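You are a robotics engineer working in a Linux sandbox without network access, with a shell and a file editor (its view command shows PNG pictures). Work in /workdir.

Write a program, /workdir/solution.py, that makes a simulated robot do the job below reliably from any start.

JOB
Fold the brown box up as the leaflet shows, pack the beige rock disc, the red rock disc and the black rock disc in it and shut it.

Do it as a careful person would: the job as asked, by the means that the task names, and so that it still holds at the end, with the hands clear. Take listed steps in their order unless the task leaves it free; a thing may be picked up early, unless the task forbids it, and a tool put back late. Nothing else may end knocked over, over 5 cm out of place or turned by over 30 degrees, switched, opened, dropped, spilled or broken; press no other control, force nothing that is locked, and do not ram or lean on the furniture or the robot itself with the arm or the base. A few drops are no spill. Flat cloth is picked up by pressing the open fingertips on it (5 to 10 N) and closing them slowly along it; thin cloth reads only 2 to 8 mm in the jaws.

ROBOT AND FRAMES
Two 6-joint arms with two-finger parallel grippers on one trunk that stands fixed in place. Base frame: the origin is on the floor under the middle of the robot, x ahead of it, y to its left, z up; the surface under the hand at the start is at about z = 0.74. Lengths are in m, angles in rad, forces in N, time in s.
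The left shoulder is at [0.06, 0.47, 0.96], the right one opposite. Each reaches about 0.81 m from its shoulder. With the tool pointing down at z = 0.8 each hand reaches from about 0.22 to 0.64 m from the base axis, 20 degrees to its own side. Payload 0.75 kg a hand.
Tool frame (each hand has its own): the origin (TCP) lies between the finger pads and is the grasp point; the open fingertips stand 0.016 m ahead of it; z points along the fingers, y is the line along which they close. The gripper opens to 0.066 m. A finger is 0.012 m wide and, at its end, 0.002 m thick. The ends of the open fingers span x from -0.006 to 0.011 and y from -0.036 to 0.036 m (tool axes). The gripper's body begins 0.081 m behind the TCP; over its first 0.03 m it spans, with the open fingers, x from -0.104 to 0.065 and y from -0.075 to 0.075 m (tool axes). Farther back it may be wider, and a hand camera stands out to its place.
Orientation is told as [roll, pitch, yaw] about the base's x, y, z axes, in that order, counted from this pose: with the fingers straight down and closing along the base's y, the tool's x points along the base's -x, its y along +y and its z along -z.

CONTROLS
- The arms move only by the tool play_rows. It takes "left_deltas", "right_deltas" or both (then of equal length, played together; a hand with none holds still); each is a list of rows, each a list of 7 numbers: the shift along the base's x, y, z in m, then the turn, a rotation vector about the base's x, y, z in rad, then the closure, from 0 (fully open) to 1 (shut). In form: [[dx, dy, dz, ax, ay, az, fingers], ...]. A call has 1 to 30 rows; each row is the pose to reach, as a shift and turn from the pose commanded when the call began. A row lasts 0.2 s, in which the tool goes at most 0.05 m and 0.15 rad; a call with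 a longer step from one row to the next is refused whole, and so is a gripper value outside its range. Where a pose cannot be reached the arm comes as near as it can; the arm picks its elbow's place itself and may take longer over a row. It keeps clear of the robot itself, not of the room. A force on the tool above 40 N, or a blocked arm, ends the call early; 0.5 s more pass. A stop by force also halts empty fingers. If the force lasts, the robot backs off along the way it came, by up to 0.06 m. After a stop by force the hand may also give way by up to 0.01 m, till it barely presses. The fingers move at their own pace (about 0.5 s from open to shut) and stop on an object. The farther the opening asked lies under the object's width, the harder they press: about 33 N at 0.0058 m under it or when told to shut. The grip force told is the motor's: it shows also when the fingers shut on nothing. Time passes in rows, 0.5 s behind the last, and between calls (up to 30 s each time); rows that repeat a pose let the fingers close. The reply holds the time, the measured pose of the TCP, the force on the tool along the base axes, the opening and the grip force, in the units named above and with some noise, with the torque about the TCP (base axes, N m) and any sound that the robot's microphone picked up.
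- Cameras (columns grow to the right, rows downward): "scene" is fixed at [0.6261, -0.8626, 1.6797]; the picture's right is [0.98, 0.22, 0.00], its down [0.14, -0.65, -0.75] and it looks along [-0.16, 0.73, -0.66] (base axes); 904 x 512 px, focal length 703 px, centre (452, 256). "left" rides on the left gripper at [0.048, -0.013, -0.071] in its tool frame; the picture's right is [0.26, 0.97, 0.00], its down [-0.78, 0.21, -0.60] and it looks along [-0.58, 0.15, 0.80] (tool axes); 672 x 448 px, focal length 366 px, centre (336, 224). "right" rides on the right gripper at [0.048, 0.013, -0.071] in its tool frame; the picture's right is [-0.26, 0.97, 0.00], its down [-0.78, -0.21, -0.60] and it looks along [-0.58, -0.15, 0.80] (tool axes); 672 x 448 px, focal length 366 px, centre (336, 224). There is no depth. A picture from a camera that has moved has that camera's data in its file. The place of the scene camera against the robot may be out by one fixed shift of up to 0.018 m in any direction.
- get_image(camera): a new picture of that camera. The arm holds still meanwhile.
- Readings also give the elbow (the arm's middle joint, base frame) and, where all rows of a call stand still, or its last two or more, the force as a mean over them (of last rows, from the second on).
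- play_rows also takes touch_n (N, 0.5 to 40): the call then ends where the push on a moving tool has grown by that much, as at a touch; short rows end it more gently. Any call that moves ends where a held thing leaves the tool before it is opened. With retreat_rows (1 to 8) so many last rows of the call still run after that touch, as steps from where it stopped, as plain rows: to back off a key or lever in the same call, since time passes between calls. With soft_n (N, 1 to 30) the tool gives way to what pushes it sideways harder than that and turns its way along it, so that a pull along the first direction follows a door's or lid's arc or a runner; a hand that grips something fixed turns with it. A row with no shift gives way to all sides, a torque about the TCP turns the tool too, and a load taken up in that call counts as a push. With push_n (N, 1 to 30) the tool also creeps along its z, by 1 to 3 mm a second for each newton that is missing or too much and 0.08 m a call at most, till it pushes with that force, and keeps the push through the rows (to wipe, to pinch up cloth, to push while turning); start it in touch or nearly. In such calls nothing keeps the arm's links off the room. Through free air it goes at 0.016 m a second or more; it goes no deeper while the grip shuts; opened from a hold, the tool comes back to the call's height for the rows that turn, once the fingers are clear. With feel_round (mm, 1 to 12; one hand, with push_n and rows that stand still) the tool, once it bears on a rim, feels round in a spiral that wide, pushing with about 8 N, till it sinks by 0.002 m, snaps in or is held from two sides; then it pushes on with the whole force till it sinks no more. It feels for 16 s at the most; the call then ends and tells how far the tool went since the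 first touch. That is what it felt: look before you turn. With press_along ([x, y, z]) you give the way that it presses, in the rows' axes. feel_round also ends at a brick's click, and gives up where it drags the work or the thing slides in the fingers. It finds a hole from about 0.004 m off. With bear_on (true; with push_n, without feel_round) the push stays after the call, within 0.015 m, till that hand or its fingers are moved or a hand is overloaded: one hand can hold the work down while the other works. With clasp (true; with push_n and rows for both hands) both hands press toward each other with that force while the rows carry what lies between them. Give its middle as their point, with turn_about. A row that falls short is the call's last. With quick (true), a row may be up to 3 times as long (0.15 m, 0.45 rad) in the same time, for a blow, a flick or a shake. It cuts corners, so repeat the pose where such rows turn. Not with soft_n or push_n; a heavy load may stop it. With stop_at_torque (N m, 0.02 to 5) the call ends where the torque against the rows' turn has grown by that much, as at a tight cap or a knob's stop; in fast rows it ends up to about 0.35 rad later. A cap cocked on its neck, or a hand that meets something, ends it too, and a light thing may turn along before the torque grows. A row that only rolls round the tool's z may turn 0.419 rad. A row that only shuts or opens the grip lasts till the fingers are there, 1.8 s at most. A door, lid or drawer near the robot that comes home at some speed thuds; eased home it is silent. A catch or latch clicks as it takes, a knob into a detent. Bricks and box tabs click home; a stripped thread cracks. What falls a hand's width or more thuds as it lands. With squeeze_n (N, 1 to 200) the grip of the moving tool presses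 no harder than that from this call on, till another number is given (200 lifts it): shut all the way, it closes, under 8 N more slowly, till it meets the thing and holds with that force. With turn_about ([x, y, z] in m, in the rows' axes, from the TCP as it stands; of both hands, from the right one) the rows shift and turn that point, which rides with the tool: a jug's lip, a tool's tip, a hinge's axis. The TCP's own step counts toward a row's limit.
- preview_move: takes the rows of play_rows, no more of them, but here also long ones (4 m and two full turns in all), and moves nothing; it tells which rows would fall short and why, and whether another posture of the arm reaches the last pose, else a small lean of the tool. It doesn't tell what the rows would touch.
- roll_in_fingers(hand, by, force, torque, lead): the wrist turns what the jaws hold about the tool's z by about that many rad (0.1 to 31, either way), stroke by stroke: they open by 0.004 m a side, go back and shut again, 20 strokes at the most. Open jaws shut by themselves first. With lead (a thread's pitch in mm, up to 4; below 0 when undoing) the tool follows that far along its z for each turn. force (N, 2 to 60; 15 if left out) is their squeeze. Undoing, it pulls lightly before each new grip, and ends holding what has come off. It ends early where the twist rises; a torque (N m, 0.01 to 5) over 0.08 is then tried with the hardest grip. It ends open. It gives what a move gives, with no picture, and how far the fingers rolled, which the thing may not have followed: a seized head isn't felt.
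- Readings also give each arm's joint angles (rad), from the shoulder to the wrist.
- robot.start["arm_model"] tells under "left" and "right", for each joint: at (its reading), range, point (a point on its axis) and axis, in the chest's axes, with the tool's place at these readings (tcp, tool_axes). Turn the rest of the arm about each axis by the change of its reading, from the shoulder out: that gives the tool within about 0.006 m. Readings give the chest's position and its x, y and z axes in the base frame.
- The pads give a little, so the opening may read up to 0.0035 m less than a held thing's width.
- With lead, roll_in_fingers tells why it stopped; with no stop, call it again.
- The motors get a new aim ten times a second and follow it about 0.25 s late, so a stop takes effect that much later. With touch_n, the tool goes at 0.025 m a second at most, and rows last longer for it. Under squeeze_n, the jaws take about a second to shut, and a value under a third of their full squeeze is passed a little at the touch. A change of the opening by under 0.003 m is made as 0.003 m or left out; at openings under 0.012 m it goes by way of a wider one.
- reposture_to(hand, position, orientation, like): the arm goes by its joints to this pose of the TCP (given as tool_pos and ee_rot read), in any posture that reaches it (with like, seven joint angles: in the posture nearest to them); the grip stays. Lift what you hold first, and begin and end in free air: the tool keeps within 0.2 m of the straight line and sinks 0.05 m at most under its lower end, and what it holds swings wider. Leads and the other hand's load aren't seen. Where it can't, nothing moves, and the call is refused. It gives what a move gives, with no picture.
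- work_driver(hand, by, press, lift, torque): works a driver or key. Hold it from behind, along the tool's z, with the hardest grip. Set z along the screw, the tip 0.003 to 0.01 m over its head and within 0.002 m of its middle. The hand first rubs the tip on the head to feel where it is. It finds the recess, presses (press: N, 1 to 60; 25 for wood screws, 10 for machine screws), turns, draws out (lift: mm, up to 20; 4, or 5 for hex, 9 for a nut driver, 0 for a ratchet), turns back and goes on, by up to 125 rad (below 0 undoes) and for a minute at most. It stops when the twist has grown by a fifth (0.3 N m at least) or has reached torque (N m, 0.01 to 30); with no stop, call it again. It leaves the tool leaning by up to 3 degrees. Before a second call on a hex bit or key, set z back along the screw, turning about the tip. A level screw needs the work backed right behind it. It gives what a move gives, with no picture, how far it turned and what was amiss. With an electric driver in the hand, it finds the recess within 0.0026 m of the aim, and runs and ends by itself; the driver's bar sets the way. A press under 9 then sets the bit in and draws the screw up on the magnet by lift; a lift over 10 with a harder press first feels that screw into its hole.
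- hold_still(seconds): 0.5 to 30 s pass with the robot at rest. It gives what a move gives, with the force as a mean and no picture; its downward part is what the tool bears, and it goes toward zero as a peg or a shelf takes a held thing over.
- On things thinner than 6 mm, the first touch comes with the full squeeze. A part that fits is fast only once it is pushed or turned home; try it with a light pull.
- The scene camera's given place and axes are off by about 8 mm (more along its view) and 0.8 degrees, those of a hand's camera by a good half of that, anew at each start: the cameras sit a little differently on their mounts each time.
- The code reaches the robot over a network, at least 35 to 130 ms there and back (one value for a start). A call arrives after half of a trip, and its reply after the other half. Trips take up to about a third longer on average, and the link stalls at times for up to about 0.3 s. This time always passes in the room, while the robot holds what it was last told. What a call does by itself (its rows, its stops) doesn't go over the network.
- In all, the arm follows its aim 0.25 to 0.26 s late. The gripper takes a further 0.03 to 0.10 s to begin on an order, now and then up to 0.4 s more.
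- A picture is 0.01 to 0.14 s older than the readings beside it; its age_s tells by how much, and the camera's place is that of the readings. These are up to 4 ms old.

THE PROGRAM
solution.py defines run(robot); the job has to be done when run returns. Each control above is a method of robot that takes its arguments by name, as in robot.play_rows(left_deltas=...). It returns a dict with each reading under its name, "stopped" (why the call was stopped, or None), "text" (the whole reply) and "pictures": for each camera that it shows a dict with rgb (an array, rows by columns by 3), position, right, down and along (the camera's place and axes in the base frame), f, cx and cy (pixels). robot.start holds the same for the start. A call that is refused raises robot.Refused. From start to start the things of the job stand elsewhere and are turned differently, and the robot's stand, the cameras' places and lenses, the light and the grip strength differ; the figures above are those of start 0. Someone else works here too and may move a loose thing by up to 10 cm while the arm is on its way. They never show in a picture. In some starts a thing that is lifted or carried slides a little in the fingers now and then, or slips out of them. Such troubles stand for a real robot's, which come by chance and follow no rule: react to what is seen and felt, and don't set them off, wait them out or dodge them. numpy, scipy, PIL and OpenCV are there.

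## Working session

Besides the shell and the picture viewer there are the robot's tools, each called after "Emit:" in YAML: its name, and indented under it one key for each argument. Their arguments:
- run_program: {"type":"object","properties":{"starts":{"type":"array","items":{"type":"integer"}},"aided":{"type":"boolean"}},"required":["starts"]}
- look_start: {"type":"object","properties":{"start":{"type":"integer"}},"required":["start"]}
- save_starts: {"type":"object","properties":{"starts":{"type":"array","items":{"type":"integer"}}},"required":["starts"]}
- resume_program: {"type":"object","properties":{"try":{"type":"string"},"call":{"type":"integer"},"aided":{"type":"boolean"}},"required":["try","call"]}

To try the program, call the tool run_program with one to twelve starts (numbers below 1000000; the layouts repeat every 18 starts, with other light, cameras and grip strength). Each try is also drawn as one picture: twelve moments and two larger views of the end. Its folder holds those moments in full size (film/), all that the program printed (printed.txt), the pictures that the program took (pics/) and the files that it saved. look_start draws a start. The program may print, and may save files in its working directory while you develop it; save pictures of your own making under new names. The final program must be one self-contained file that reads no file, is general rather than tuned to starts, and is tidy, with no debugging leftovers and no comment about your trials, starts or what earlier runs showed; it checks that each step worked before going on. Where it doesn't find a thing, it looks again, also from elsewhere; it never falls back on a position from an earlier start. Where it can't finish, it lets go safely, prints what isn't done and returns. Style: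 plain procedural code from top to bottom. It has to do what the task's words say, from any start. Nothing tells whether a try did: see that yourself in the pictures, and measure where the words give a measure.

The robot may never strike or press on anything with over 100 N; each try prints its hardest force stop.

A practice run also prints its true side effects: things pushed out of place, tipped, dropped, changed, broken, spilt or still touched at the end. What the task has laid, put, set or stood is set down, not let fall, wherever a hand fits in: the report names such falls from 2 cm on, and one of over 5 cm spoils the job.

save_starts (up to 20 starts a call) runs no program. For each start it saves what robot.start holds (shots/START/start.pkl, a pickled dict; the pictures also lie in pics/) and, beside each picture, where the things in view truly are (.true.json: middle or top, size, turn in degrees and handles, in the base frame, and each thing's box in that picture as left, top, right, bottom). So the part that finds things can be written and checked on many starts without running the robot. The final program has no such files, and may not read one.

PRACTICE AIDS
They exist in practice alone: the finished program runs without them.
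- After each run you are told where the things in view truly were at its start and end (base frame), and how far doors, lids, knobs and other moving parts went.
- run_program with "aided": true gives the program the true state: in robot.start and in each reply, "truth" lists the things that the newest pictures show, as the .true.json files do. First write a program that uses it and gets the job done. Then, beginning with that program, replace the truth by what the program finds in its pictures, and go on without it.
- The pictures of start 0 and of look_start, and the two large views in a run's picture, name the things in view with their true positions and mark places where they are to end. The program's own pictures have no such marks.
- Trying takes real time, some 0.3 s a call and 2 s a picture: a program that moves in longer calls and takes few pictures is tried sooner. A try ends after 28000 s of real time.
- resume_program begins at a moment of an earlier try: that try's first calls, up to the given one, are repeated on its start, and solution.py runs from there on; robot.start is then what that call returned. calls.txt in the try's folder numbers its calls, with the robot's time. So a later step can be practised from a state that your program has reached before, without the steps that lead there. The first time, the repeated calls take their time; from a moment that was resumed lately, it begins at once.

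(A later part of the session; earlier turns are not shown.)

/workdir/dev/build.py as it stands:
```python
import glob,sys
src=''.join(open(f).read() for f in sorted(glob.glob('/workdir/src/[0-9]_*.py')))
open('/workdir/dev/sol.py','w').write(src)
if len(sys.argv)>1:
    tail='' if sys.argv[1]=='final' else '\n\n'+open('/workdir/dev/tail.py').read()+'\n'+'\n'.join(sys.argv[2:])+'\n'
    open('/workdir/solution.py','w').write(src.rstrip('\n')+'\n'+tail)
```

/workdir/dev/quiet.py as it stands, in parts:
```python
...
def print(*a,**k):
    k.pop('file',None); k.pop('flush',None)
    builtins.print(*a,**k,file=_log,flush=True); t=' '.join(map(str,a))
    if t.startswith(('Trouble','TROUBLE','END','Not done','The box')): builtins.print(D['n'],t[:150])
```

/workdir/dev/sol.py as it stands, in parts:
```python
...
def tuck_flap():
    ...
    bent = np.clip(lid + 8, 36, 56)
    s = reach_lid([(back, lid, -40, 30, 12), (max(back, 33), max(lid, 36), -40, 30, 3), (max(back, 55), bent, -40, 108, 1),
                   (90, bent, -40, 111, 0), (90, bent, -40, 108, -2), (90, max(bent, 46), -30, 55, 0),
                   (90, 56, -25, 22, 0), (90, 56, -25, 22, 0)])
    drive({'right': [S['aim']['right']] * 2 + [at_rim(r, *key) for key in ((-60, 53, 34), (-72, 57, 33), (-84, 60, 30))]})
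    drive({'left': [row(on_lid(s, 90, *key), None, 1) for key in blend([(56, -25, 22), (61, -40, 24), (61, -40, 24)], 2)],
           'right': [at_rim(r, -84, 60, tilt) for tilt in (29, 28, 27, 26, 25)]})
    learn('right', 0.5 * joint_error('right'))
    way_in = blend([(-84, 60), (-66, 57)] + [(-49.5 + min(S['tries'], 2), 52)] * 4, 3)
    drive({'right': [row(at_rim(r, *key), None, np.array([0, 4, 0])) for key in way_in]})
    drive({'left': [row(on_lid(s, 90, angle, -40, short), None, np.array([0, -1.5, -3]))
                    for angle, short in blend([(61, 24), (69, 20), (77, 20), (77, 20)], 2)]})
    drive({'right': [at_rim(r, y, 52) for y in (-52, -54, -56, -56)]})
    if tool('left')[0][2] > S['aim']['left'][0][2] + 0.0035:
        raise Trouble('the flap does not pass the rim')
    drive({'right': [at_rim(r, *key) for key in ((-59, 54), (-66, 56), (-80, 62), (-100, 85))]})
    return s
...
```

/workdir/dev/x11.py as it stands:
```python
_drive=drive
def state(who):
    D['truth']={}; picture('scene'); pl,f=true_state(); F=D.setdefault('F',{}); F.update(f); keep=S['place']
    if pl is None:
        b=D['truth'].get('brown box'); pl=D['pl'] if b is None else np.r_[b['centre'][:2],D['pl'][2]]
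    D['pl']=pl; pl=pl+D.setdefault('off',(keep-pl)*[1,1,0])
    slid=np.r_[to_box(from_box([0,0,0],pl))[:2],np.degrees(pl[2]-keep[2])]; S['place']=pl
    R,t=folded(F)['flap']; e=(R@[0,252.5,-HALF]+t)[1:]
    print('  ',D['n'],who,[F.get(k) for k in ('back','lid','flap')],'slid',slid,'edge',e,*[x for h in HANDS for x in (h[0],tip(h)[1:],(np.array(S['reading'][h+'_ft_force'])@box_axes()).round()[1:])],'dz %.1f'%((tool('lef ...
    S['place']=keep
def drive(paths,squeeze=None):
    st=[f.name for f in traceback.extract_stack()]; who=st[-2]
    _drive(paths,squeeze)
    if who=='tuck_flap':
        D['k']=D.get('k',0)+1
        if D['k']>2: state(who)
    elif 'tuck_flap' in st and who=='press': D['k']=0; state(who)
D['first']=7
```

Emit:
resume_program:
  try: "158_start438"
  call: 424
  aided: true

```text
start 438: the program ran to its end; ended at 957 s after 29 calls; force stops 0; side effects: none; picture: runs/160_start438/film.png
truly, at the start (base frame, m): brown box middle [0.382, 0.221, 0.741], turned -46.0 degrees; rock disc middle [0.558, 0.023, 0.753], turned -174.0 degrees; brown box inside top [0.383, 0.222, 0.743], turned -46.0 degrees; rock disc middle [0.587, -0.052, 0.753], turned -159.0 degrees; rock disc middle [0.616, -0.126, 0.753], turned -144.0 degrees; brown box left side middle [0.3, 0.306, 0.741], turned to 0.0 degrees (shut 90.0, open 0.0); brown box front wall middle [0.322, 0.163, 0.741], turned to -0.0 degrees (shut 90.0, open 0.0); brown box left front ear middle [0.238, 0.246, 0.741], turned to -0.0 degrees (shut 90.0, open 0.0); brown box wall top middle [0.304, 0.146, 0.741], turned to -0.0 degrees (shut 90.0, open 0.0); brown box left back ear middle [0.36, 0.363, 0.741], turned to 0.0 degrees (shut 90.0, open 0.0);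 brown box back wall middle [0.442, 0.278, 0.741], turned to -0.0 degrees (shut 90.0, open 0.0); brown box inner wall middle [0.286, 0.129, 0.741], turned to 0.0 degrees (shut 90.0, open 0.0); brown box right side middle [0.464, 0.135, 0.741], turned to 0.0 degrees (shut 90.0, open 0.0); brown box left lid wing middle [0.425, 0.412, 0.741], turned to 0.0 degrees (shut 90.0, open 0.0); brown box lid middle [0.498, 0.332, 0.741], turned to -0.0 degrees (shut 90.0, open 0.0); brown box right front ear middle [0.402, 0.076, 0.741], turned to -0.0 degrees (shut 90.0, open 0.0)
truly, at the end (base frame, m): brown box inside top [0.295, 0.131, 0.743], turned -31.0 degrees; brown box back wall middle [0.327, 0.183, 0.763], turned to 87.2 degrees (shut 90.0, open 0.0); brown box left lid wing middle [0.218, 0.181, 0.767], turned to 90.6 degrees (shut 90.0, open 0.0); brown box lid middle [0.298, 0.136, 0.782], turned to 94.8 degrees (shut 90.0, open 0.0); brown box left side middle [0.212, 0.179, 0.763], turned to 91.7 degrees (shut 90.0, open 0.0); brown box wall top middle [0.264, 0.079, 0.785], turned to 90.6 degrees (shut 90.0, open 0.0); brown box right lid wing middle [0.375, 0.086, 0.767], turned to 89.9 degrees (shut 90.0, open 0.0); brown box lid flap middle [0.268, 0.087, 0.763], turned to 84.7 degrees (shut 90.0, open 0.0); brown box inner wall middle [0.266, 0.083, 0.763], turned to 88.5 degrees (shut 90.0, open 0.0); brown box right side middle [0.377, 0.079, 0.763], turned to 89.8 degrees (shut 90.0, open 0.0); brown box front wall middle [0.262, 0.077, 0.763], turned to 89.3 degrees (shut 90.0, open 0.0)
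truly, parts that move: brown box left side turns from 90 (shut) to 0 (open) degrees: 0 at the start, 0 to 91.7 on the way, 91.7 at the end; brown box front wall turns from 90 (shut) to 0 (open) degrees: -0 at the start, -0 to 89.3 on the way, 89.3 at the end; brown box left front ear turns from 90 (shut) to 0 (open) degrees: -0 at the start, -0 to -0 on the way, -0 at the end; brown box wall top turns from 90 (shut) to 0 (open) degrees: -0 at the start, -0 to 90.6 on the way, 90.6 at the end; brown box left back ear turns from 90 (shut) to 0 (open) degrees: 0 at the start, 0 to 90.4 on the way, 89.4 at the end; brown box back wall turns from 90 (shut) to 0 (open) degrees: -0 at the start, -0 to 90.6 on the way, 87.2 at the end; brown box inner wall turns from 90 (shut) to 0 (open) degrees: 0 at the start, 0 to 88.5 on the way, 88.5 at the end; brown box right side turns from 90 (shut) to 0 (open) degrees: 0 at the start, 0 to 89.8 on the way, 89.8 at the end
    426 look moved [-0. -0.  0.] err [ 7.8  0.9 -0.6] top 91, front 89, inner 88, right 89, left 92, right back ear 87(-3), flap 61, left back ear 90, back 18(-3), left wing 91, right wing 90 cpu 0.5
426 t=886 shut()
   430 press [18.2, 24.8, 61.0] slid [0.  0.  0.6] edge [178.3 125.9] l [221.9 298.8] [-1. -1.] r [-57.6  47.2] [ 1. 15.] dz 4.9
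   438 tuck_flap [86.5, 65.7, 99.9] slid [0.4 0.1 1.3] edge [-47.9  64.8] l [-8.6 85.7] [3. 6.] r [-51.2  50.1] [-12.  -2.] dz -0.7
   440 tuck_flap [89.4, 79.2, 107.8] slid [1.1 0.9 2.2] edge [-46.6  32.5] l [-21.8  66.6] [ 6. 11.] r [-53.7  47.2] [-8. -2.] dz 1.5
   442 tuck_flap [87.9, 83.6, 93.1] slid [0.7 0.7 2.2] edge [-53.5  27. ] l [-24.8  63.4] [2. 4.] r [-57.9  50.8] [ 9. -3.] dz -1.6
   444 tuck_flap [87.9, 83.6, 93.1] slid [0.7 0.9 2.3] edge [-53.5  27. ] l [-25.5  62.7] [2. 3.] r [-99.9  85. ] [ 7. -3.] dz -2.4
449 t=944 overlook('left', [0.301, 0.131, 0.74], np.float64(0.2571622292937703))
    452 look moved [ 1.6 -0.9  2. ] err [ 8.1  1.  -0.2] lid 95(-3), flap 85(+6), back 87 cpu 6.4
The box is folded, packed and shut.
END calls 453 t 956.8
```

```bash
cd /workdir; python3 dev/build.py dev "$(cat dev/x11.py)" "D['resume']=('158_start438',424)"; sed -i "s/(-49.5 + min(S\['tries'\], 2), 52)/(-48.5 if S['tries'] else -58, 52)/" solution.py; grep -n "way_in =" solution.py
```

```text
1612:    way_in = blend([(-84, 60), (-66, 57)] + [(-48.5 if S['tries'] else -58, 52)] * 4, 3)
```

Emit:
resume_program:
  try: "158_start438"
  call: 424
  aided: true

```text
start 438: the program ran to its end; ended at 1028 s after 54 calls; force stops 0; side effects: none; picture: runs/161_start438/film.png
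truly, at the start (base frame, m): brown box middle [0.382, 0.221, 0.741], turned -46.0 degrees; rock disc middle [0.558, 0.023, 0.753], turned -174.0 degrees; brown box inside top [0.383, 0.222, 0.743], turned -46.0 degrees; rock disc middle [0.587, -0.052, 0.753], turned -159.0 degrees; rock disc middle [0.616, -0.126, 0.753], turned -144.0 degrees; brown box left side middle [0.3, 0.306, 0.741], turned to 0.0 degrees (shut 90.0, open 0.0); brown box front wall middle [0.322, 0.163, 0.741], turned to -0.0 degrees (shut 90.0, open 0.0); brown box left front ear middle [0.238, 0.246, 0.741], turned to -0.0 degrees (shut 90.0, open 0.0); brown box wall top middle [0.304, 0.146, 0.741], turned to -0.0 degrees (shut 90.0, open 0.0); brown box left back ear middle [0.36, 0.363, 0.741], turned to 0.0 degrees (shut 90.0, open 0.0); brown box back wall middle [0.442, 0.278, 0.741], turned to -0.0 degrees (shut 90.0, open 0.0); brown box inner wall middle [0.286, 0.129, 0.741], turned to 0.0 degrees (shut 90.0, open 0.0); brown box right side middle [0.464, 0.135, 0.741], turned to 0.0 degrees (shut 90.0, open 0.0); brown box left lid wing middle [0.425, 0.412, 0.741], turned to 0.0 degrees (shut 90.0, open 0.0); brown box lid middle [0.498, 0.332, 0.741], turned to -0.0 degrees (shut 90.0, open 0.0); brown box right front ear middle [0.402, 0.076, 0.741], turned to -0.0 degrees (shut 90.0, open 0.0)
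truly, at the end (base frame, m): brown box inside top [0.299, 0.137, 0.743], turned -28.0 degrees; brown box back wall middle [0.328, 0.19, 0.763], turned to 87.3 degrees (shut 90.0, open 0.0); brown box lid middle [0.302, 0.141, 0.782], turned to 95.7 degrees (shut 90.0, open 0.0); brown box left lid wing middle [0.219, 0.183, 0.766], turned to 90.1 degrees (shut 90.0, open 0.0); brown box left side middle [0.214, 0.18, 0.763], turned to 91.7 degrees (shut 90.0, open 0.0); brown box wall top middle [0.271, 0.083, 0.784], turned to 91.7 degrees (shut 90.0, open 0.0); brown box right lid wing middle [0.382, 0.096, 0.766], turned to 89.5 degrees (shut 90.0, open 0.0); brown box lid flap middle [0.275, 0.091, 0.761], turned to 83.8 degrees (shut 90.0, open 0.0); brown box right side middle [0.383, 0.09, 0.763], turned to 89.8 degrees (shut 90.0, open 0.0); brown box inner wall middle [0.272, 0.087, 0.763], turned to 87.4 degrees (shut 90.0, open 0.0); brown box front wall middle [0.269, 0.081, 0.763], turned to 89.3 degrees (shut 90.0, open 0.0)
truly, parts that move: brown box left side turns from 90 (shut) to 0 (open) degrees: 0 at the start, 0 to 91.7 on the way, 91.7 at the end; brown box front wall turns from 90 (shut) to 0 (open) degrees: -0 at the start, -0 to 89.4 on the way, 89.3 at the end; brown box left front ear turns from 90 (shut) to 0 (open) degrees: -0 at the start, -0 to -0 on the way, -0 at the end; brown box wall top turns from 90 (shut) to 0 (open) degrees: -0 at the start, -0 to 91.7 on the way, 91.7 at the end; brown box left back ear turns from 90 (shut) to 0 (open) degrees: 0 at the start, 0 to 92 on the way, 89.4 at the end; brown box back wall turns from 90 (shut) to 0 (open) degrees: -0 at the start, -0 to 90.7 on the way, 87.3 at the end; brown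 box inner wall turns from 90 (shut) to 0 (open) degrees: 0 at the start, 0 to 88.5 on the way, 87.4 at the end; brown box right side turns from 90 (shut) to 0 (open) degrees: 0 at the start, 0 to 89.8 on the way, 89.8 at the end
    426 look moved [-0. -0.  0.] err [ 7.8  0.9 -0.6] top 91, front 89, inner 88, right 89, left 92, right back ear 87(-3), flap 61, left back ear 90, back 18(-3), left wing 91, right wing 90 cpu 0.5
426 t=886 shut()
   429 press [18.2, 24.8, 61.0] slid [0.  0.  0.6] edge [178.3 125.9] l [221.9 298.8] [-0.  0.] r [-54.7  48.6] [ 7. 14.] dz 4.9
   437 tuck_flap [86.9, 65.7, 88.1] slid [ 0.7 -0.   1. ] edge [-54.8  67.1] l [-9.3 85.3] [2. 6.] r [-58.2  52.1] [-11.  -1.] dz -1.1
   439 tuck_flap [90.7, 71.2, 93.3] slid [ 2.9 -0.4  2.1] edge [-56.8  46.7] l [-16.8  74. ] [12. 25.] r [-60.2  46.4] [-8.  1.] dz 8.8
   441 tuck_flap [90.7, 71.3, 93.5] slid [ 3.2 -0.8  1.8] edge [-56.7  46.4] l [-16.9  73.6] [12. 25.] r [-59.2  50.7] [ 5. -1.] dz 8.4
Trouble while shutting the box: the flap does not pass the rim
441 t=922 withdraw()
448 t=938 overlook('left', [0.329, 0.175, 0.74], np.float64(0.3194769132760892))
    451 look moved [ 3.3 -2.4  1.5] err [ 8.6  0.6 -0.5] lid 42, back 49 cpu 13.8 [0.98, 0.98, 0.94, 0.76, 0.9]
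451 t=942 shut()
   455 press [49.0, 41.6, 61.9] slid [-0.8 -0.   0.6] edge [ 58.7 164.3] l [225.1 295.6] [-0. -2.] r [-56.3  47.9] [ 2. 15.] dz 1.6
   463 tuck_flap [83.4, 70.0, 101.0] slid [-0.   0.7  1.2] edge [-45.4  62.1] l [-9.6 85.7] [2. 6.] r [-48.3  49.4] [-11.  -1.] dz -0.7
   465 tuck_flap [86.4, 86.4, 90.7] slid [-2.3  7.3  4. ] edge [-53.4  24.5] l [-31.9  62.5] [3. 4.] r [-55.8  49.9] [-6. -1.] dz -2.6
   467 tuck_flap [86.5, 86.7, 90.6] slid [-2.3  7.3  4. ] edge [-53.4  23.7] l [-32.8  61.5] [2. 4.] r [-65.7  51.1] [ 8. -2.] dz -3.5
   469 tuck_flap [86.5, 86.7, 90.6] slid [-2.3  7.3  4. ] edge [-53.4  23.7] l [-33.2  61.5] [2. 2.] r [-109.8   84.8] [ 6. -3.] dz -3.5
474 t=1015 overlook('left', [0.304, 0.129, 0.74], np.float64(0.2571622292937703))
    477 look moved [2.7 7.2 3.7] err [ 8.6  0.9 -0.3] lid 96(-5), flap 84, back 87 cpu 7.2
The box is folded, packed and shut.
END calls 478 t 1028.2
```

```bash
cd /workdir; python3 dev/build.py final; cp solution.py dev/final_v3.py; awk 'length>130' solution.py; python3 - <<'E'
import ast,re
s=open('/workdir/solution.py').read(); t=ast.parse(s)
names=[]
for n in t.body:
    if isinstance(n,(ast.FunctionDef,ast.ClassDef)): names.append(n.name)
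    elif isinstance(n,ast.Assign):
        for x in n.targets: names+= [e.id for e in ast.walk(x) if isinstance(e,ast.Name)]
    elif isinstance(n,(ast.Import,ast.ImportFrom)): names+=[a.asname or a.name for a in n.names]
loads={e.id for e in ast.walk(t) if isinstance(e,ast.Name) and isinstance(e.ctx,ast.Load)}
print('unused',[n for n in names if n not in loads], 'dups',{n for n in names if names.count(n)>1})
for f in ast.walk(t):
    if isinstance(f,ast.FunctionDef):
        st={e.id for e in ast.walk(f) if isinstance(e,ast.Name) and isinstance(e.ctx,ast.Store)}|{a.arg for a in f.args.args}
        ld={e.id for e in ast.walk(f) if isinstance(e,ast.Name) and isinstance(e.ctx,ast.Load)}
        if st-ld-{'_'}: print(f.name, st-ld-{'_'})
print([l for l in s.split('\n') if re.search(r'truth|open\(|pickle|print\(|TODO|debug',l)])
E
cat src/1_arm.py src/2_box.py
```

```text
unused ['run'] dups set()
taking {'azimuth'}
laying {'veer'}
['def footprint(names, place):', "    S['top'] = S['top'] | hulls((table > 0.5) | footprint(['base'], S['place']), 3000)", "        print(f'Trouble while {title}: {trouble}')", "            print('Not done: ' + ', '.join(undone[0] for undone in STEPS[index:]))", "    print('The box is folded, packed and shut.')"]
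# ---------------------------------------------------------------- the arms

DOWN = np.diag([-1., 1., -1.])
TOOL_AT_ZERO = np.array([[0, 0, 1.], [0, 1, 0], [-1, 0, 0]])
JOINT_ZERO = np.array([0, 0, np.pi / 2, 0, 0, 0])
JOINT_RANGE = np.array([[-3.05, 3.05], [-1.815, 1.2217], [0.035, 3.106], [-3.05, 3.05], [-1.8326, 2.199], [-3.05, 3.05]])
JOINT_POINTS = np.array([[0.06, 0.47, 0.912], [0.06, 0.47, 0.96], [0.1196, 0.47, 1.26], [0.3196, 0.47, 1.26],
                         [0.4195, 0.47, 1.26], [0.5242, 0.47, 1.26], [0.6193, 0.47, 1.26]])
FRICTION = np.array([2, 13.5, 5.5, 2.5, 2.5, 2]) * 1e-3     # rad by which each joint trails its command
GIVE = np.array([0, 3, 1.8, 12, 6, 70]) * 1e-3              # rad of sag for each N m of the arm's weight
STIFFNESS = np.array([57, 265, 227, 50, 55, 25.])           # N m / rad
DECK = 0.1786                                               # x up to which the robot's own deck keeps the hands away
TIP = np.array([0.003, 0, 0.016])
OPEN = 66.
PARK = {'left': (np.array([0.33, 0.38, 1.05]), DOWN), 'right': (np.array([0.33, -0.38, 1.05]), DOWN)}

# The hand as corner points and as balls (x, y, distance behind the fingertips[, radius]).
HULL = np.array([(a * (0.008 + 0.022 * k), b * (0.021 + 0.029 * k), 0.095 * k)
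                 for k in np.linspace(0, 1, 9) for a in (1, -1) for b in (1, -1)]
                + [(x, y, d) for d in (0.092, 0.116) for x in (0.018, -0.018) for y in np.linspace(-0.072, 0.072, 5)]
                + [(-0.103, y, d) for y in (-0.024, 0.024) for d in (0.124, 0.15)]
                + [(0.054, y, d) for y in (-0.02, 0.02) for d in (0.094, 0.12)])
BALLS = np.array([(0, b * y, d, r) for b in (1, -1) for y, d, r in ((0.033, 0.003, 0.004), (0.036, 0.03, 0.013))]
                 + [(x, y, 0.062, 0.015) for y in (0.04, -0.04) for x in (-0.013, 0.013)]
                 + [(x, y, 0.11, 0.018) for x in (-0.012, 0.012) for y in (-0.06, -0.02, 0.02, 0.06)]
                 + [(-0.085, 0, 0.135, 0.036), (-0.05, 0, 0.15, 0.025), (0.05, 0, 0.1, 0.022), (0, 0, 0.15, 0.036),
                    (0, 0, 0.18, 0.04), (0, 0, 0.216, 0.045)])


def forward(hand, q):
    """TCP position and axes, and a point on and the direction of each joint's axis."""
    s = SIDE[hand]
    home = JOINT_POINTS * [1, s, 1]
    R, t, points, directions = np.eye(3), np.zeros(3), [], []
    for point, axis, angle in zip(home, ([0, 0, -s], [0, 1, 0], [0, 1, 0], [-s, 0, 0], [0, 1, 0], [-s, 0, 0]),
                                  q - JOINT_ZERO):
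        points.append(R @ point + t)
        directions.append(R @ axis)
        Q = turn(directions[-1], angle)
        R, t = Q @ R, Q @ (t - points[-1]) + points[-1]
    return R @ home[6] + t, R @ TOOL_AT_ZERO, np.array(points), np.array(directions)


def inverse(hand, pose):
    """Joint angles for a TCP pose, and the least reserve to a limit (below 0: out of reach)."""
    s = SIDE[hand]
    upper, fore, offset = 0.30586, 0.2999, np.arctan2(0.0596, 0.3)
    wrist = pose[0] - 0.1998 * pose[1][:, 2] - JOINT_POINTS[1] * [1, s, 1]
    azimuth, span = np.arctan2(wrist[1], wrist[0]), np.linalg.norm(wrist)
    d = np.clip(span, 0.05, upper + fore - 1e-4)
    shoulder = (np.pi / 2 - np.arctan2(wrist[2], np.hypot(*wrist[:2])) - offset
                - np.arccos((upper ** 2 + d ** 2 - fore ** 2) / (2 * upper * d)))
    elbow = np.pi + offset - np.arccos((upper ** 2 + fore ** 2 - d ** 2) / (2 * upper * fore))
    M = (turn(UP, azimuth) @ turn([0, 1, 0], shoulder + elbow - np.pi / 2)).T @ pose[1] @ TOOL_AT_ZERO.T
    q = np.array([-s * azimuth, shoulder, elbow, -s * np.arctan2(M[1, 0], -M[2, 0]),
                  np.arccos(np.clip(M[0, 0], -1, 1)), -s * np.arctan2(M[0, 1], M[0, 2])])
    return q, min((q - JOINT_RANGE[:, 0]).min(), (JOINT_RANGE[:, 1] - q).min(), (upper + fore - span) * 10)


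def sag(hand, q):
    """How far the arm's weight bends each joint."""
    _, R, P, A = forward(hand, q)
    masses = ((1, 0.79, 0.3 * P[1] + 0.7 * P[2]), (2, 0.32, 0.45 * P[2] + 0.55 * P[3]), (3, 0.41, (P[3] + P[4]) / 2),
              (4, 0.115, P[4] + 0.047 * R[:, 2]), (5, 0.6, P[4] + 0.11 * R[:, 2] - 0.01 * R[:, 0]))
    torque = np.zeros(6)
    for j, mass, centre in masses:
        torque[:j + 1] += (np.cross(centre - P[:j + 1], -9.81 * mass * UP) * A[:j + 1]).sum(1)
    return torque * GIVE


def joints(hand):
    return np.array(S['reading'][hand + '_joint angles'])[[0, 1, 3, 4, 5, 6]]


def tool(hand):
    """Where the hand truly is."""
    return forward(hand, joints(hand) + S['calibration'][hand][:6])[:2]


def opening(hand):
    return S['reading'][hand + '_grip_width'] * 1e3


def on_hand(pose, points):
    return pose[0] + np.c_[points[:, :2], TIP[2] - points[:, 2]] @ pose[1].T


def arm_balls(hand, pose):
    P = forward(hand, inverse(hand, pose)[0])[2]
    forearm = P[4] + (P[2] - P[4]) * np.array([[0.25], [0.5], [0.75], [1]])
    return np.vstack([on_hand(pose, BALLS), forearm]), np.r_[BALLS[:, 3], [0.04] * 4]


def gap(hand, pose, other_pose):
    """Free space between the two arms."""
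    (a, ra), (b, rb) = arm_balls(hand, pose), arm_balls(OTHER[hand], other_pose)
    return (np.linalg.norm(a[:, None] - b, axis=2) - ra[:, None] - rb).min()


def reserves(hand, pose):
    """Distance of a pose from the joint limits, the stretched wrist and the robot's own deck; 1 is plenty."""
    q, limit = inverse(hand, pose)
    P = on_hand(pose, HULL)
    off_deck = np.maximum(np.maximum(0.780 - P[:, 2], P[:, 2] - 0.837), 0)
    return limit / 0.06, (q[4] - 0.12) / 0.15, (2.7 - abs(q[3])) / 0.3, (P[:, 0] + 5 * off_deck - DECK).min() / 0.02


def room(hand, pose):
    return min(*reserves(hand, pose), 0.3 + gap(hand, pose, S['aim'][OTHER[hand]]) / 0.025)


# ---------------------------------------------------------------- the box

CARD = 2.6
HALF = CARD / 2


def make_panels():
    """For each panel of the flat blank: its parent, a point on its hinge, the hinge's axis and its outline."""
    def mirrored(half):
        return half + [(-x, y) for x, y in half[::-1]]

    panels = {
        'base': (None, (0, 0), (1, 0), mirrored([(96.5, -61.5), (96.5, 61.5)])),
        'front': ('base', (0, -61.5), (-1, 0), mirrored([(97.8, -104.7), (97.8, -64), (96.5, -61.5)])),
        'top': ('front', (0, -104.7), (-1, 0), mirrored([(94.5, -111.4), (94.5, -104.7)])),
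        'inner': ('top', (0, -111.4), (-1, 0),
                  mirrored([(36.5, -153), (37.5, -155.6), (69, -155.6), (70, -152.9), (92.3, -152.9), (94.5, -111.4)])),
        'back': ('base', (0, 61.5), (1, 0), mirrored([(96.5, 61.5), (96.5, 104.7)])),
        'lid': ('back', (0, 104.7), (1, 0), mirrored([(92.6, 104.7), (92.6, 218.1)])),
        'flap': ('lid', (0, 218), (1, 0), mirrored([(86.8, 218.1), (75.6, 252.5)]))}
    for side, s in (('right', 1), ('left', -1)):
        for name, parent, point, axis, outline in (
                (side, 'base', (s * 96.5, 0), (0, -s), [(96.5, -58.3), (139.8, -58.3), (139.8, 58.3), (96.5, 58.3)]),
                (side + ' front ear', side, (0, -58.3), (-1, 0),
                 [(99.6, -114), (128, -114), (138, -94.5), (138, -58.3), (99.6, -58.3)]),
                (side + ' back ear', side, (0, 58.3), (1, 0),
                 [(99.4, 58.3), (138, 58.3), (138, 89), (127.7, 108.7), (99.4, 108.7)]),
                (side + ' wing', 'lid', (s * 92, 0), (0, -s),
                 [(92.6, 110.9), (99, 112.2), (106, 117), (113, 124.5), (120, 135), (126.9, 148.8), (126.9, 197.7),
                  (92.6, 211.4)])):
            panels[name] = (parent, point, axis, [(s * x, y) for x, y in outline][::s])
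    return {name: (parent, np.r_[point, 0.], np.r_[axis, 0.], np.array(outline, float))
            for name, (parent, point, axis, outline) in panels.items()}


PANELS = make_panels()
NAMES = list(PANELS)
HINGES = NAMES[1:]
SLOTS = [np.array([(s * x, y) for x, y in ((35, -57.2), (35, -52.8), (71.5, -52.8), (71.5, -57.2))][::s]) for s in (1, -1)]


def folded(folds):
    """Each panel's rotation and shift from the flat blank to the box frame."""
    frames = {'base': (np.eye(3), UP * HALF)}
    for name, (parent, point, axis, _) in PANELS.items():
        if parent:
            (R, t), Q = frames[parent], turn(axis, np.radians(folds.get(name, 0)))
            frames[name] = (R @ Q, t + R @ (point - Q @ point))
    return frames


def box_axes(place=None):
    return turn(UP, (S['place'] if place is None else place)[2])


def from_box(points, place=None):
    place = S['place'] if place is None else place
    return np.asarray(points, float) @ box_axes(place).T * 1e-3 + [place[0], place[1], TABLE]


def to_box(points):
    return (points - from_box([0, 0, 0])) @ box_axes() * 1e3


def at(point, R, finger=0.):
    """Hand pose with a fingertip, so far along the tool's y, on a point of the box frame; R in the box's axes."""
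    R = box_axes() @ R
    return from_box(point) - R @ (TIP + [0, finger * 1e-3, 0]), R


def on_panel(name, folds, point, z, y):
    """Like at(), with the point and the tool's axes told on the flat blank and carried along with a panel."""
    R, t = folded(folds)[name]
    return at(R @ point + t, axes(R @ z, R @ y))


def tip(hand, finger=0.):
    p, R = tool(hand)
    return to_box(p + R @ (TIP + [0, finger * 1e-3, 0]))
```

```bash
cd /workdir; cat src/3_sight.py
```

```text
# ---------------------------------------------------------------- seeing the box

def make_edges(step=4.):
    """Points on the cut edges: panel, place, outward normal and direction on the flat blank."""
    rows = []
    for index, (name, (_, _, _, outline)) in enumerate(PANELS.items()):
        others = [p[3].astype('f4') for other, p in PANELS.items() if other != name]
        for ring in [outline] + (SLOTS if name == 'base' else []):
            for a, b in zip(ring, np.roll(ring, -1, 0)):
                n, d = int(np.linalg.norm(b - a) / step), unit(b - a)
                for u in (np.arange(n) + 0.5) / n if n > 1 else []:
                    p, normal = a + (b - a) * u, np.array([d[1], -d[0]])
                    hinge = any(cv2.pointPolygonTest(o, tuple(p + 0.7 * normal), False) >= 0 for o in others)
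                    rows.append(np.r_[index, p, 0, normal, 0, d, 0, not hinge])
    return np.array(rows)


def make_raster():
    """Which panel covers each square mm of the flat blank."""
    raster = np.full((2 * RASTER_CENTRE,) * 2, 255, np.uint8)
    for index, (_, _, _, outline) in enumerate(PANELS.values()):
        cv2.fillPoly(raster, [np.round(outline + RASTER_CENTRE).astype('i4')], index)
    return raster


RASTER_CENTRE = 260
EDGES, RASTER = make_edges(), make_raster()


def table_colour(pic, maps):
    """The colour of the table for a picture's camera. It is the greenest wide surface in front of the robot."""
    red, warm, bright = (from_above(pic, m)[60:175, 75:225] for m in maps)
    lit, known = (warm > 0) & (bright > 70), S['green'].get(pic['name'], [9, 0, 1])
    if lit.sum() > 300:
        green = lit & (red < np.percentile(red[lit], 10) + 0.04)
        colour = [np.median(m[green]) for m in (red, warm, bright)]
        if colour[0] - known[0] < (0.04 if green.sum() > 0.2 * (bright > 0).sum() else -0.05):
            S['green'][pic['name']] = known = colour
    return known


def prepared(shot, name):
    """Adds colour maps, measured against the green table so that light and colour cast drop out."""
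    pic = dict(shot, name=name, told=(np.array(shot['position'], float),
                                      Rotation.from_matrix(np.array([shot['right'], shot['down'], shot['along']]).T).as_matrix()))
    rgb = cv2.GaussianBlur(shot['rgb'].astype('f4'), (0, 0), 0.7) + 6
    red, warm, bright = np.log(rgb[..., 0] / rgb[..., 1]), np.log(rgb[..., 1] / rgb[..., 2]), rgb.mean(2)
    red0, warm0, bright0 = table_colour(pic, (red, warm, bright))
    red, warm, bright = red - red0, warm - warm0, bright / bright0
    table = (red - 0.5 * warm < 0.085) & (red < 0.12) & (warm > -0.1) & (bright > 0.3)
    card = (red > 0.2) & (red + warm > 0.3) & (bright > 0.25)
    slope = np.hypot(*np.gradient(np.log(bright)))
    ridge = cv2.GaussianBlur(slope, (0, 0), 0.6 if name == 'scene' else 1.5)
    return dict(pic, red=red, warm=warm, bright=bright, table=table.astype('f4'), card=card.astype('f4'),
                ridge=ridge / (ridge + 0.05))


def camera(pic, calibration=None):
    """True position and axes of a picture's camera."""
    x = S['calibration'][pic['name']] if calibration is None else calibration
    if pic['name'] == 'scene':
        return pic['told'][0] + x[:3], from_rotvec(x[3:]) @ pic['told'][1]
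    p0, R0 = forward(pic['name'], pic['joints'])[:2]
    p, R = forward(pic['name'], pic['joints'] + x[:6])[:2]
    return p + R @ (R0.T @ (pic['told'][0] - p0) + x[6:9]), R @ from_rotvec(x[9:]) @ R0.T @ pic['told'][1]


def project(pic, cam, points):
    Q = (points - cam[0]) @ cam[1]
    return Q[..., :2] / np.maximum(Q[..., 2:], 0.01) * pic['f'] + [pic['cx'] - 0.5, pic['cy'] - 0.5]


def sample(image, pixels):
    pixels = pixels.astype('f4').reshape(len(pixels), -1, 2)
    return cv2.remap(image, pixels[..., 0], pixels[..., 1], cv2.INTER_LINEAR)


def silhouette(pic, cam, place, frames):
    mask = np.zeros(pic['red'].shape, np.uint8)

    def fill(name, ring, z, value):
        points = from_box(np.c_[ring, np.full(len(ring), z)] @ frames[name][0].T + frames[name][1], place)
        cv2.fillPoly(mask, [np.round(np.clip(project(pic, cam, points), -4000, 4000) * 8).astype('i4')], value, shift=3)

    for name, panel in PANELS.items():
        for z in (HALF, 0, -HALF):
            fill(name, panel[3], z, 1)
        for slot in SLOTS if name == 'base' else []:
            fill(name, slot, 0, 0)
    return mask


def carried(index, points, frames, shift=1):
    """Points (or, without shift, directions) of the flat blank, carried to the box frame by their panels."""
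    index = index.astype(int)
    R, t = (np.array([frames[name][k] for name in NAMES]) for k in (0, 1))
    return np.einsum('nij,nj->ni', R[index], points) + shift * t[index]


def edges(pic, cam, place, folds):
    """The edge points in view: panel, place on the blank, pixel, outward direction, and whether no card lies behind."""
    frames, index, panel = folded(folds), EDGES[:, 0].astype(int), np.arange(len(NAMES))
    R, t = (np.array([frames[name][k] for name in NAMES]) for k in (0, 1))
    eye = np.einsum('kji,kj->ki', R, (cam[0] - from_box([0, 0, 0], place)) @ box_axes(place) * 1e3 - t)
    view = eye[index] - EDGES[:, 1:4]
    face, cut_shows = np.sign(view[:, 2]), (view * EDGES[:, 4:7]).sum(1) > 0
    points = EDGES[:, 1:4] + UP * (HALF * face * np.where(cut_shows, -1, 1))[:, None]
    spots, ahead = (carried(index, points + k * EDGES[:, 7:10], frames) for k in (0, 1))
    world = from_box(spots, place)
    pixels = project(pic, cam, world)
    normal = (project(pic, cam, from_box(ahead, place)) - pixels)[:, ::-1] * [-1, 1] * face[:, None]
    normal /= np.linalg.norm(normal, axis=1)[:, None] + 1e-9
    covered = sample(silhouette(pic, cam, place, frames), pixels[:, None] + normal[:, None] * np.array([[-2], [2.2], [3.5]])) > 0
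    free = covered[:, 0] & ~covered[:, 1:].any(1)
    rays = np.einsum('kji,nkj->nki', R, spots[:, None] - t) - eye
    share = -eye[:, 2] / rays[..., 2]
    cells = np.clip(eye[:, :2] + share[..., None] * rays[..., :2] + RASTER_CENTRE, 0, len(RASTER) - 1).astype(int)
    hidden = (RASTER[cells[..., 1], cells[..., 0]] == panel) & (share > 0) & (share < 1) & (panel != index[:, None])
    inner = covered.all(1) & ~hidden.any(1) & (EDGES[:, 10] > 0) & (R[index, 2, 2] < 0.95)
    points[inner & cut_shows, 2] = 0
    pixels = project(pic, cam, from_box(carried(index, points, frames), place))
    keep = (free | inner) & ((world - cam[0]) @ cam[1][:, 2] > 0.03)
    return index[keep], points[keep], pixels[keep], normal[keep], free[keep]


def matched(pic, cam, place, folds, reach):
    """Edge points, each with the line across the picture on which an edge of its kind really shows near it."""
    index, points, pixels, normal, free = edges(pic, cam, place, folds)
    if not len(index):
        return index, points, normal, index
    s, rows = np.arange(-reach - 2.5, reach + 2.6, 0.5), np.arange(len(index))
    red, card, table, ridge = (sample(pic[k], pixels[:, None] + normal[:, None] * s[:, None])
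                               for k in ('red', 'card', 'table', 'ridge'))
    rim = (red[:, 3:-7] - red[:, 7:-3]) * (red[:, :-10] - red[:, 10:] > 0.15) * (card[:, :-10] > 0.5) * (table[:, 10:] > 0.5)
    crest = (ridge[:, 5:-5] > np.maximum(ridge[:, 4:-6], ridge[:, 6:-4])) & (np.minimum(card[:, :-10], card[:, 10:]) > 0.5)
    strength = np.where(free[:, None], rim, crest * (ridge[:, 5:-5] - 0.35)) * (1 - 0.3 * abs(s[5:-5]) / (reach + 3))
    first = np.argmax(strength, 1)
    window = red[rows[:, None], first[:, None] + np.arange(11)]
    share = np.clip((window - window[:, -1:]) / np.maximum(window[:, :1] - window[:, -1:], 1e-3), 0, 1)
    level = (pixels * normal).sum(1) + s[first] + np.where(free, 0.5 * (share.sum(1) - 0.5), 2.5)
    good = strength[rows, first] > 0.05
    return index[good], points[good], normal[good], level[good]


def agreement(pic, cam, place, folds):
    """Each edge point's panel, and its vote: 1 where the picture shows it, -1 where it shows otherwise, 0 if hidden."""
    index, _, pixels, normal, free = edges(pic, cam, place, folds)
    if not len(index):
        return np.zeros((2, 0))
    card, table, ridge = (sample(pic[k], pixels[:, None] + normal[:, None] * np.array([[-2.5], [0], [2.5]]))
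                          for k in ('card', 'table', 'ridge'))
    return np.array([index, np.where(free, card[:, 0] * table[:, 2] - table[:, 0] - card[:, 2],
                                     card[:, 0] * card[:, 2] * np.clip(4 * (ridge[:, 1] - 0.35), -1, 1) - table.max(1))])


def misfit(pic, cam, place, frames, match):
    index, points, normal, level = match
    return (project(pic, cam, from_box(carried(index, points, frames), place)) * normal).sum(1) - level


def descend(residuals, x, prior, spread, tolerance, rounds=3):
    """Robust Gauss-Newton steps; returns the parameters, their information matrix and the residuals."""
    for _ in range(rounds):
        r = residuals(x)
        J = np.array([(residuals(x + d) - r) for d in np.diag(spread * 1e-3)]).T / (spread * 1e-3)
        weight = 1 / (1 + (r / tolerance) ** 2)
        information = J.T @ (J * weight[:, None])
        x = x - np.linalg.solve(information + np.diag(spread ** -2.), J.T @ (weight * r) + (x - prior) / spread ** 2)
    return x, information, residuals(x)


def place_camera(pic):
    """Where a camera must stand to see the flat blank as it does, with the information matrix; None if unclear."""
    cam, frames = camera(pic), folded({})
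    _, _, pixels, normal, _ = edges(pic, cam, S['place'], {})
    if len(pixels) < 60:
        return None
    nods = np.radians(np.arange(-9, 9.1, 0.75))
    turns = from_rotvec([(a, b, c) for a in nods for b in nods for c in nods[::4]])
    centre, score = [pic['cx'] - 0.5, pic['cy'] - 0.5], 0
    for side in (-1, 1):
        rays = np.c_[(pixels + 6 * side * normal - centre) / pic['f'], np.ones(len(pixels))][::2] @ turns
        score -= side * sample(pic['card'] - pic['table'], rays[..., :2] / rays[..., 2:] * pic['f'] + centre).sum(1)
    first, x = cam[1] @ turns[np.argmax(score)], np.zeros(6)

    def moved(x):
        return cam[0] + x[:3], from_rotvec(x[3:]) @ first

    for reach in (12, 8, 5, 3, 2, 2):
        match = matched(pic, moved(x), S['place'], {}, reach)
        if len(match[0]) < 60:
            return None
        x, information, r = descend(lambda x: misfit(pic, moved(x), S['place'], frames, match), x, x,
                                    np.repeat([0.01, 0.03], 3) / np.sqrt(reach), 0.3 * reach)
    return (moved(x), information) if np.median(abs(r)) < 0.5 else None


def calibrate(pics):
    """Finds the joints' offsets, the cameras' true places and the blank's place from pictures of the flat blank."""
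    views = []
    for pic in pics:
        found = place_camera(pic)
        if found:
            doubt = np.linalg.inv(found[1]) + np.diag(np.repeat([0.0004, 0.0015], 3) ** 2)
            views.append((pic, found[0], np.linalg.cholesky(np.linalg.inv(doubt)).T))
    if any(sum(view[0]['name'] == name for view in views) < n for name, n in (('left', 4), ('right', 4), ('scene', 1))):
        raise Trouble('too few clear views of the blank')
    spread = np.r_[[0.03, 0.015, 0.02, 0.05, 0.03, 0.04, 0.004, 0.004, 0.004, 0.007, 0.007, 0.002] * 2,
                   [0.02] * 3, [0.015] * 3, 1, 1, 1]
    origin = from_box([0, 0, 0])

    def parts(x):
        return {'left': x[:12], 'right': x[12:24], 'scene': x[24:30]}

    def residuals(x):
        Q, out = turn(UP, x[32]), []
        for pic, seen, weight in views:
            p, R = camera(pic, parts(x)[pic['name']])
            out.append(weight @ np.r_[(p - origin - [x[30], x[31], 0]) @ Q + origin - seen[0], to_rotvec(Q.T @ R @ seen[1].T)])
        return np.r_[np.concatenate(out), x / spread]

    x = least_squares(residuals, np.zeros(33), loss='soft_l1', f_scale=2, x_scale=spread).x
    if np.sqrt(np.mean(residuals(x)[:-33] ** 2)) > 2.5:
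        raise Trouble('the views of the blank do not agree')
    S['calibration'], S['place'] = parts(x), S['place'] + x[30:]


MAP_CORNER, MAP_CELL, MAP_SIZE = np.array([0., -0.5]), 0.004, (225, 300)


def from_above(pic, image, height=0., fineness=1):
    """A picture's map laid out on a level over the table, with rows along the base's x."""
    cells = np.moveaxis(np.indices(np.multiply(MAP_SIZE, fineness)), 0, -1) * MAP_CELL / fineness + MAP_CORNER
    return sample(image.astype('f4'), project(pic, camera(pic), np.dstack([cells, np.full(cells.shape[:2], TABLE + height)])))


def footprint(names, place):
    """The cells of the map that some panels of the flat blank cover."""
    mask = np.zeros(MAP_SIZE, np.uint8)
    for name in names:
        ring = PANELS[name][3]
        cells = (from_box(np.c_[ring, np.zeros(len(ring))], place)[:, :2] - MAP_CORNER) / MAP_CELL
        cv2.fillPoly(mask, [np.round(cells[:, ::-1] * 8).astype('i4')], 1, shift=3)
    return mask > 0


def search_box(pic, yaws):
    """Looks for the box, folded as it is, all over the table; returns how well it fits (1 at best) and its place."""
    seen, found = from_above(pic, pic['card'] - pic['table']), []
    centre = np.round((S['place'][:2] - MAP_CORNER) / MAP_CELL)
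    for yaw in np.radians(yaws):
        shape = silhouette(pic, camera(pic), np.r_[centre * MAP_CELL + MAP_CORNER, yaw], folded(S['folds']))
        inside = cv2.getRectSubPix(from_above(pic, shape), (181, 181), centre[::-1].tolist())
        around = cv2.dilate(inside, np.ones((11, 11))) - inside
        score = cv2.filter2D(seen, -1, inside / inside.sum() - around / around.sum(), borderType=cv2.BORDER_CONSTANT) / 2
        found.append((score.max(), *(np.unravel_index(score.argmax(), MAP_SIZE) * np.array(MAP_CELL) + MAP_CORNER), yaw))
    score, *place = max(found)
    return score, np.array(place)
```

Emit:
run_program:
  starts: [456,457,458,459,460,461,462,463,464,465,466,467]

```text
start 456: the program ran to its end; ended at 1239 s after 556 calls; force stops 0; side effects: none; picture: runs/162_start456/film.png
truly, at the start (base frame, m): brown box middle [0.382, 0.22, 0.741], turned -46.0 degrees; rock disc middle [0.558, 0.023, 0.753], turned -174.0 degrees; brown box inside top [0.383, 0.222, 0.743], turned -46.0 degrees; rock disc middle [0.587, -0.052, 0.753], turned -159.0 degrees; rock disc middle [0.616, -0.126, 0.753], turned -144.0 degrees; brown box lid middle [0.498, 0.332, 0.741], turned to -0.0 degrees (shut 90.0, open 0.0); brown box left lid wing middle [0.425, 0.412, 0.741], turned to 0.0 degrees (shut 90.0, open 0.0); brown box back wall middle [0.442, 0.278, 0.741], turned to -0.0 degrees (shut 90.0, open 0.0); brown box left back ear middle [0.36, 0.363, 0.741], turned to 0.0 degrees (shut 90.0, open 0.0); brown box lid flap middle [0.551, 0.383, 0.741], turned to 0.0 degrees (shut 90.0, open 0.0); brown box right lid wing middle [0.575, 0.256, 0.741], turned to 0.0 degrees (shut 90.0, open 0.0); brown box left side middle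 [0.3, 0.306, 0.741], turned to 0.0 degrees (shut 90.0, open 0.0); brown box right back ear middle [0.523, 0.193, 0.741], turned to 0.0 degrees (shut 90.0, open 0.0); disc box leaflet middle [0.709, 0.487, 0.873], turned -47.0 degrees; brown box right side middle [0.464, 0.135, 0.741], turned to 0.0 degrees (shut 90.0, open 0.0); brown box front wall middle [0.322, 0.163, 0.741], turned to -0.0 degrees (shut 90.0, open 0.0)
truly, at the end (base frame, m): brown box inside top [0.294, 0.144, 0.743], turned -31.0 degrees; brown box back wall middle [0.326, 0.197, 0.763], turned to 87.2 degrees (shut 90.0, open 0.0); brown box left lid wing middle [0.217, 0.195, 0.767], turned to 87.6 degrees (shut 90.0, open 0.0); brown box lid middle [0.297, 0.149, 0.783], turned to 94.5 degrees (shut 90.0, open 0.0); brown box left side middle [0.211, 0.193, 0.763], turned to 90.4 degrees (shut 90.0, open 0.0); brown box wall top middle [0.263, 0.093, 0.785], turned to 89.9 degrees (shut 90.0, open 0.0); brown box right lid wing middle [0.375, 0.099, 0.767], turned to 89.4 degrees (shut 90.0, open 0.0); brown box lid flap middle [0.267, 0.1, 0.764], turned to 85.0 degrees (shut 90.0, open 0.0); brown box inner wall middle [0.265, 0.096, 0.763], turned to 89.1 degrees (shut 90.0, open 0.0); brown box right side middle [0.376, 0.093, 0.763], turned to 89.8 degrees (shut 90.0, open 0.0); brown box front wall middle [0.261, 0.09, 0.763], turned to 89.3 degrees (shut 90.0, open 0.0)
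truly, parts that move: brown box lid turns from 90 (shut) to 0 (open) degrees: -0 at the start, -0 to 94.5 on the way, 94.5 at the end; brown box left lid wing turns from 90 (shut) to 0 (open) degrees: 0 at the start, -1.2 to 128.8 on the way, 87.6 at the end; brown box back wall turns from 90 (shut) to 0 (open) degrees: -0 at the start, -0.3 to 90.6 on the way, 87.2 at the end; brown box left back ear turns from 90 (shut) to 0 (open) degrees: 0 at the start, -55.9 to 152.7 on the way, 89.4 at the end; brown box lid flap turns from 90 (shut) to 0 (open) degrees: 0 at the start, -15.2 to 108.2 on the way, 85 at the end; brown box right lid wing turns from 90 (shut) to 0 (open) degrees: 0 at the start, -0.1 to 117.5 on the way, 89.4 at the end; brown box left side turns from 90 (shut) to 0 (open) degrees: 0 at the start, 0 to 155.7 on the way, 90.4 at the end; brown box right back ear turns from 90 (shut) to 0 (open) degrees: 0 at the start, -53.9 to 151.9 on the way, 89.3 at the end
Trouble while packing the discs: the beige disc cannot be packed
Trouble while packing the discs: the beige disc cannot be packed
The box is folded, packed and shut.

start 457: the program ran to its end; ended at 911 s after 436 calls; force stops 0; side effects: none; picture: runs/162_start457/film.png
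truly, at the start (base frame, m): brown box middle [0.37, 0.092, 0.741], turned -44.0 degrees; rock disc middle [0.583, -0.309, 0.753], turned 33.0 degrees; brown box inside top [0.371, 0.093, 0.743], turned -44.0 degrees; rock disc middle [0.523, -0.256, 0.753], turned 48.0 degrees; rock disc middle [0.464, -0.203, 0.753], turned 63.0 degrees; brown box front wall middle [0.312, 0.032, 0.741], turned to -0.0 degrees (shut 90.0, open 0.0); brown box wall top middle [0.295, 0.014, 0.741], turned to -0.0 degrees (shut 90.0, open 0.0); brown box inner wall middle [0.278, -0.004, 0.741], turned to 0.0 degrees (shut 90.0, open 0.0); brown box back wall middle [0.428, 0.151, 0.741], turned to -0.0 degrees (shut 90.0, open 0.0); brown box left side middle [0.285, 0.174, 0.741], turned to 0.0 degrees (shut 90.0, open 0.0); brown box right side middle [0.455, 0.009, 0.741], turned to 0.0 degrees (shut 90.0, open 0.0); brown box left front ear middle [0.226, 0.112, 0.741], turned to -0.0 degrees (shut 90.0, open 0.0); brown box right front ear middle [0.395, -0.052, 0.741], turned to -0.0 degrees (shut 90.0, open 0.0); brown box left back ear middle [0.342, 0.233, 0.741], turned to 0.0 degrees (shut 90.0, open 0.0); brown box right back ear middle [0.512, 0.069, 0.741], turned to 0.0 degrees (shut 90.0, open 0.0); brown box lid middle [0.482, 0.208, 0.741], turned to -0.0 degrees (shut 90.0, open 0.0)
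truly, at the end (base frame, m): brown box inside top [0.32, 0.099, 0.743], turned -23.0 degrees; brown box back wall middle [0.344, 0.155, 0.763], turned to 87.2 degrees (shut 90.0, open 0.0); brown box left lid wing middle [0.237, 0.139, 0.766], turned to 90.3 degrees (shut 90.0, open 0.0); brown box lid middle [0.322, 0.104, 0.782], turned to 95.0 degrees (shut 90.0, open 0.0); disc tray middle [0.523, -0.256, 0.744], turned 48.0 degrees; brown box left side middle [0.231, 0.136, 0.763], turned to 91.5 degrees (shut 90.0, open 0.0); brown box wall top middle [0.296, 0.044, 0.784], turned to 91.1 degrees (shut 90.0, open 0.0); brown box right lid wing middle [0.406, 0.066, 0.766], turned to 89.3 degrees (shut 90.0, open 0.0); brown box lid flap middle [0.3, 0.052, 0.763], turned to 84.5 degrees (shut 90.0, open 0.0); brown box right side middle [0.408, 0.06, 0.763], turned to 89.7 degrees (shut 90.0, open 0.0); brown box inner wall middle [0.298, 0.048, 0.763], turned to 87.9 degrees (shut 90.0, open 0.0); brown box front wall middle [0.295, 0.041, 0.763], turned to 89.3 degrees (shut 90.0, open 0.0)
truly, parts that move: brown box front wall turns from 90 (shut) to 0 (open) degrees: -0 at the start, -2.7 to 90.8 on the way, 89.3 at the end; brown box wall top turns from 90 (shut) to 0 (open) degrees: -0 at the start, -0.2 to 98.9 on the way, 91.1 at the end; brown box inner wall turns from 90 (shut) to 0 (open) degrees: 0 at the start, 0 to 109.6 on the way, 87.9 at the end; brown box back wall turns from 90 (shut) to 0 (open) degrees: -0 at the start, -0.3 to 90.6 on the way, 87.2 at the end; brown box left side turns from 90 (shut) to 0 (open) degrees: 0 at the start, 0 to 156.5 on the way, 91.5 at the end; brown box right side turns from 90 (shut) to 0 (open) degrees: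 0 at the start, 0 to 152 on the way, 89.7 at the end; brown box left front ear turns from 90 (shut) to 0 (open) degrees: -0 at the start, -58.7 to 148 on the way, 89.6 at the end; brown box right front ear turns from 90 (shut) to 0 (open) degrees: -0 at the start, -41.2 to 141.9 on the way, 89.5 at the end
The box is folded, packed and shut.

start 458: the program ran to its end; ended at 925 s after 439 calls; force stops 0; side effects: none; picture: runs/162_start458/film.png
truly, at the start (base frame, m): brown box middle [0.325, 0.159, 0.741], turned -45.0 degrees; rock disc middle [0.553, -0.154, 0.753], turned 27.0 degrees; brown box inside top [0.326, 0.16, 0.743], turned -45.0 degrees; rock disc middle [0.499, -0.094, 0.753], turned 42.0 degrees; rock disc middle [0.446, -0.035, 0.753], turned 57.0 degrees; brown box lid middle [0.439, 0.273, 0.741], turned to -0.0 degrees (shut 90.0, open 0.0); brown box back wall middle [0.384, 0.218, 0.741], turned to -0.0 degrees (shut 90.0, open 0.0); brown box right lid wing middle [0.517, 0.199, 0.741], turned to 0.0 degrees (shut 90.0, open 0.0); brown box lid flap middle [0.491, 0.325, 0.741], turned to 0.0 degrees (shut 90.0, open 0.0); brown box right back ear middle [0.467, 0.134, 0.741], turned to 0.0 degrees (shut 90.0, open 0.0); brown box left lid wing middle [0.365, 0.351, 0.741], turned to 0.0 degrees (shut 90.0, open 0.0); brown box left back ear middle [0.3, 0.301, 0.741], turned to 0.0 degrees (shut 90.0, open 0.0); brown box right side middle [0.408, 0.075, 0.741], turned to 0.0 degrees (shut 90.0, open 0.0); brown box left side middle [0.242, 0.243, 0.741], turned to 0.0 degrees (shut 90.0, open 0.0); brown box front wall middle [0.266, 0.1, 0.741], turned to -0.0 degrees (shut 90.0, open 0.0); disc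 box leaflet middle [0.635, 0.493, 0.873], turned -45.0 degrees
truly, at the end (base frame, m): brown box inside top [0.329, 0.072, 0.743], turned -23.0 degrees; brown box back wall middle [0.353, 0.128, 0.763], turned to 87.3 degrees (shut 90.0, open 0.0); disc box leaflet middle [0.635, 0.493, 0.873], turned -45.0 degrees; brown box left lid wing middle [0.246, 0.112, 0.766], turned to 89.5 degrees (shut 90.0, open 0.0); brown box lid middle [0.331, 0.077, 0.782], turned to 95.6 degrees (shut 90.0, open 0.0); brown box left side middle [0.24, 0.108, 0.763], turned to 90.6 degrees (shut 90.0, open 0.0)
truly, parts that move: brown box lid turns from 90 (shut) to 0 (open) degrees: -0 at the start, -0.2 to 95.6 on the way, 95.6 at the end; brown box back wall turns from 90 (shut) to 0 (open) degrees: -0 at the start, -0.2 to 90.6 on the way, 87.3 at the end; brown box right lid wing turns from 90 (shut) to 0 (open) degrees: 0 at the start, -1.1 to 116.2 on the way, 89.8 at the end; brown box lid flap turns from 90 (shut) to 0 (open) degrees: 0 at the start, -16 to 109.8 on the way, 83.8 at the end; brown box right back ear turns from 90 (shut) to 0 (open) degrees: 0 at the start, -43.9 to 149.7 on the way, 89.3 at the end; brown box left lid wing turns from 90 (shut) to 0 (open) degrees: 0 at the start, -1.5 to 126.8 on the way, 89.5 at the end; brown box left back ear turns from 90 (shut) to 0 (open) degrees: 0 at the start, -56.8 to 151.9 on the way, 89.4 at the end; brown box right side turns from 90 (shut) to 0 (open) degrees: 0 at the start, 0 to 152.5 on the way, 89.8 at the end
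The box is folded, packed and shut.

start 459: the program ran to its end; ended at 935 s after 449 calls; force stops 0; side effects: none; picture: runs/162_start459/film.png
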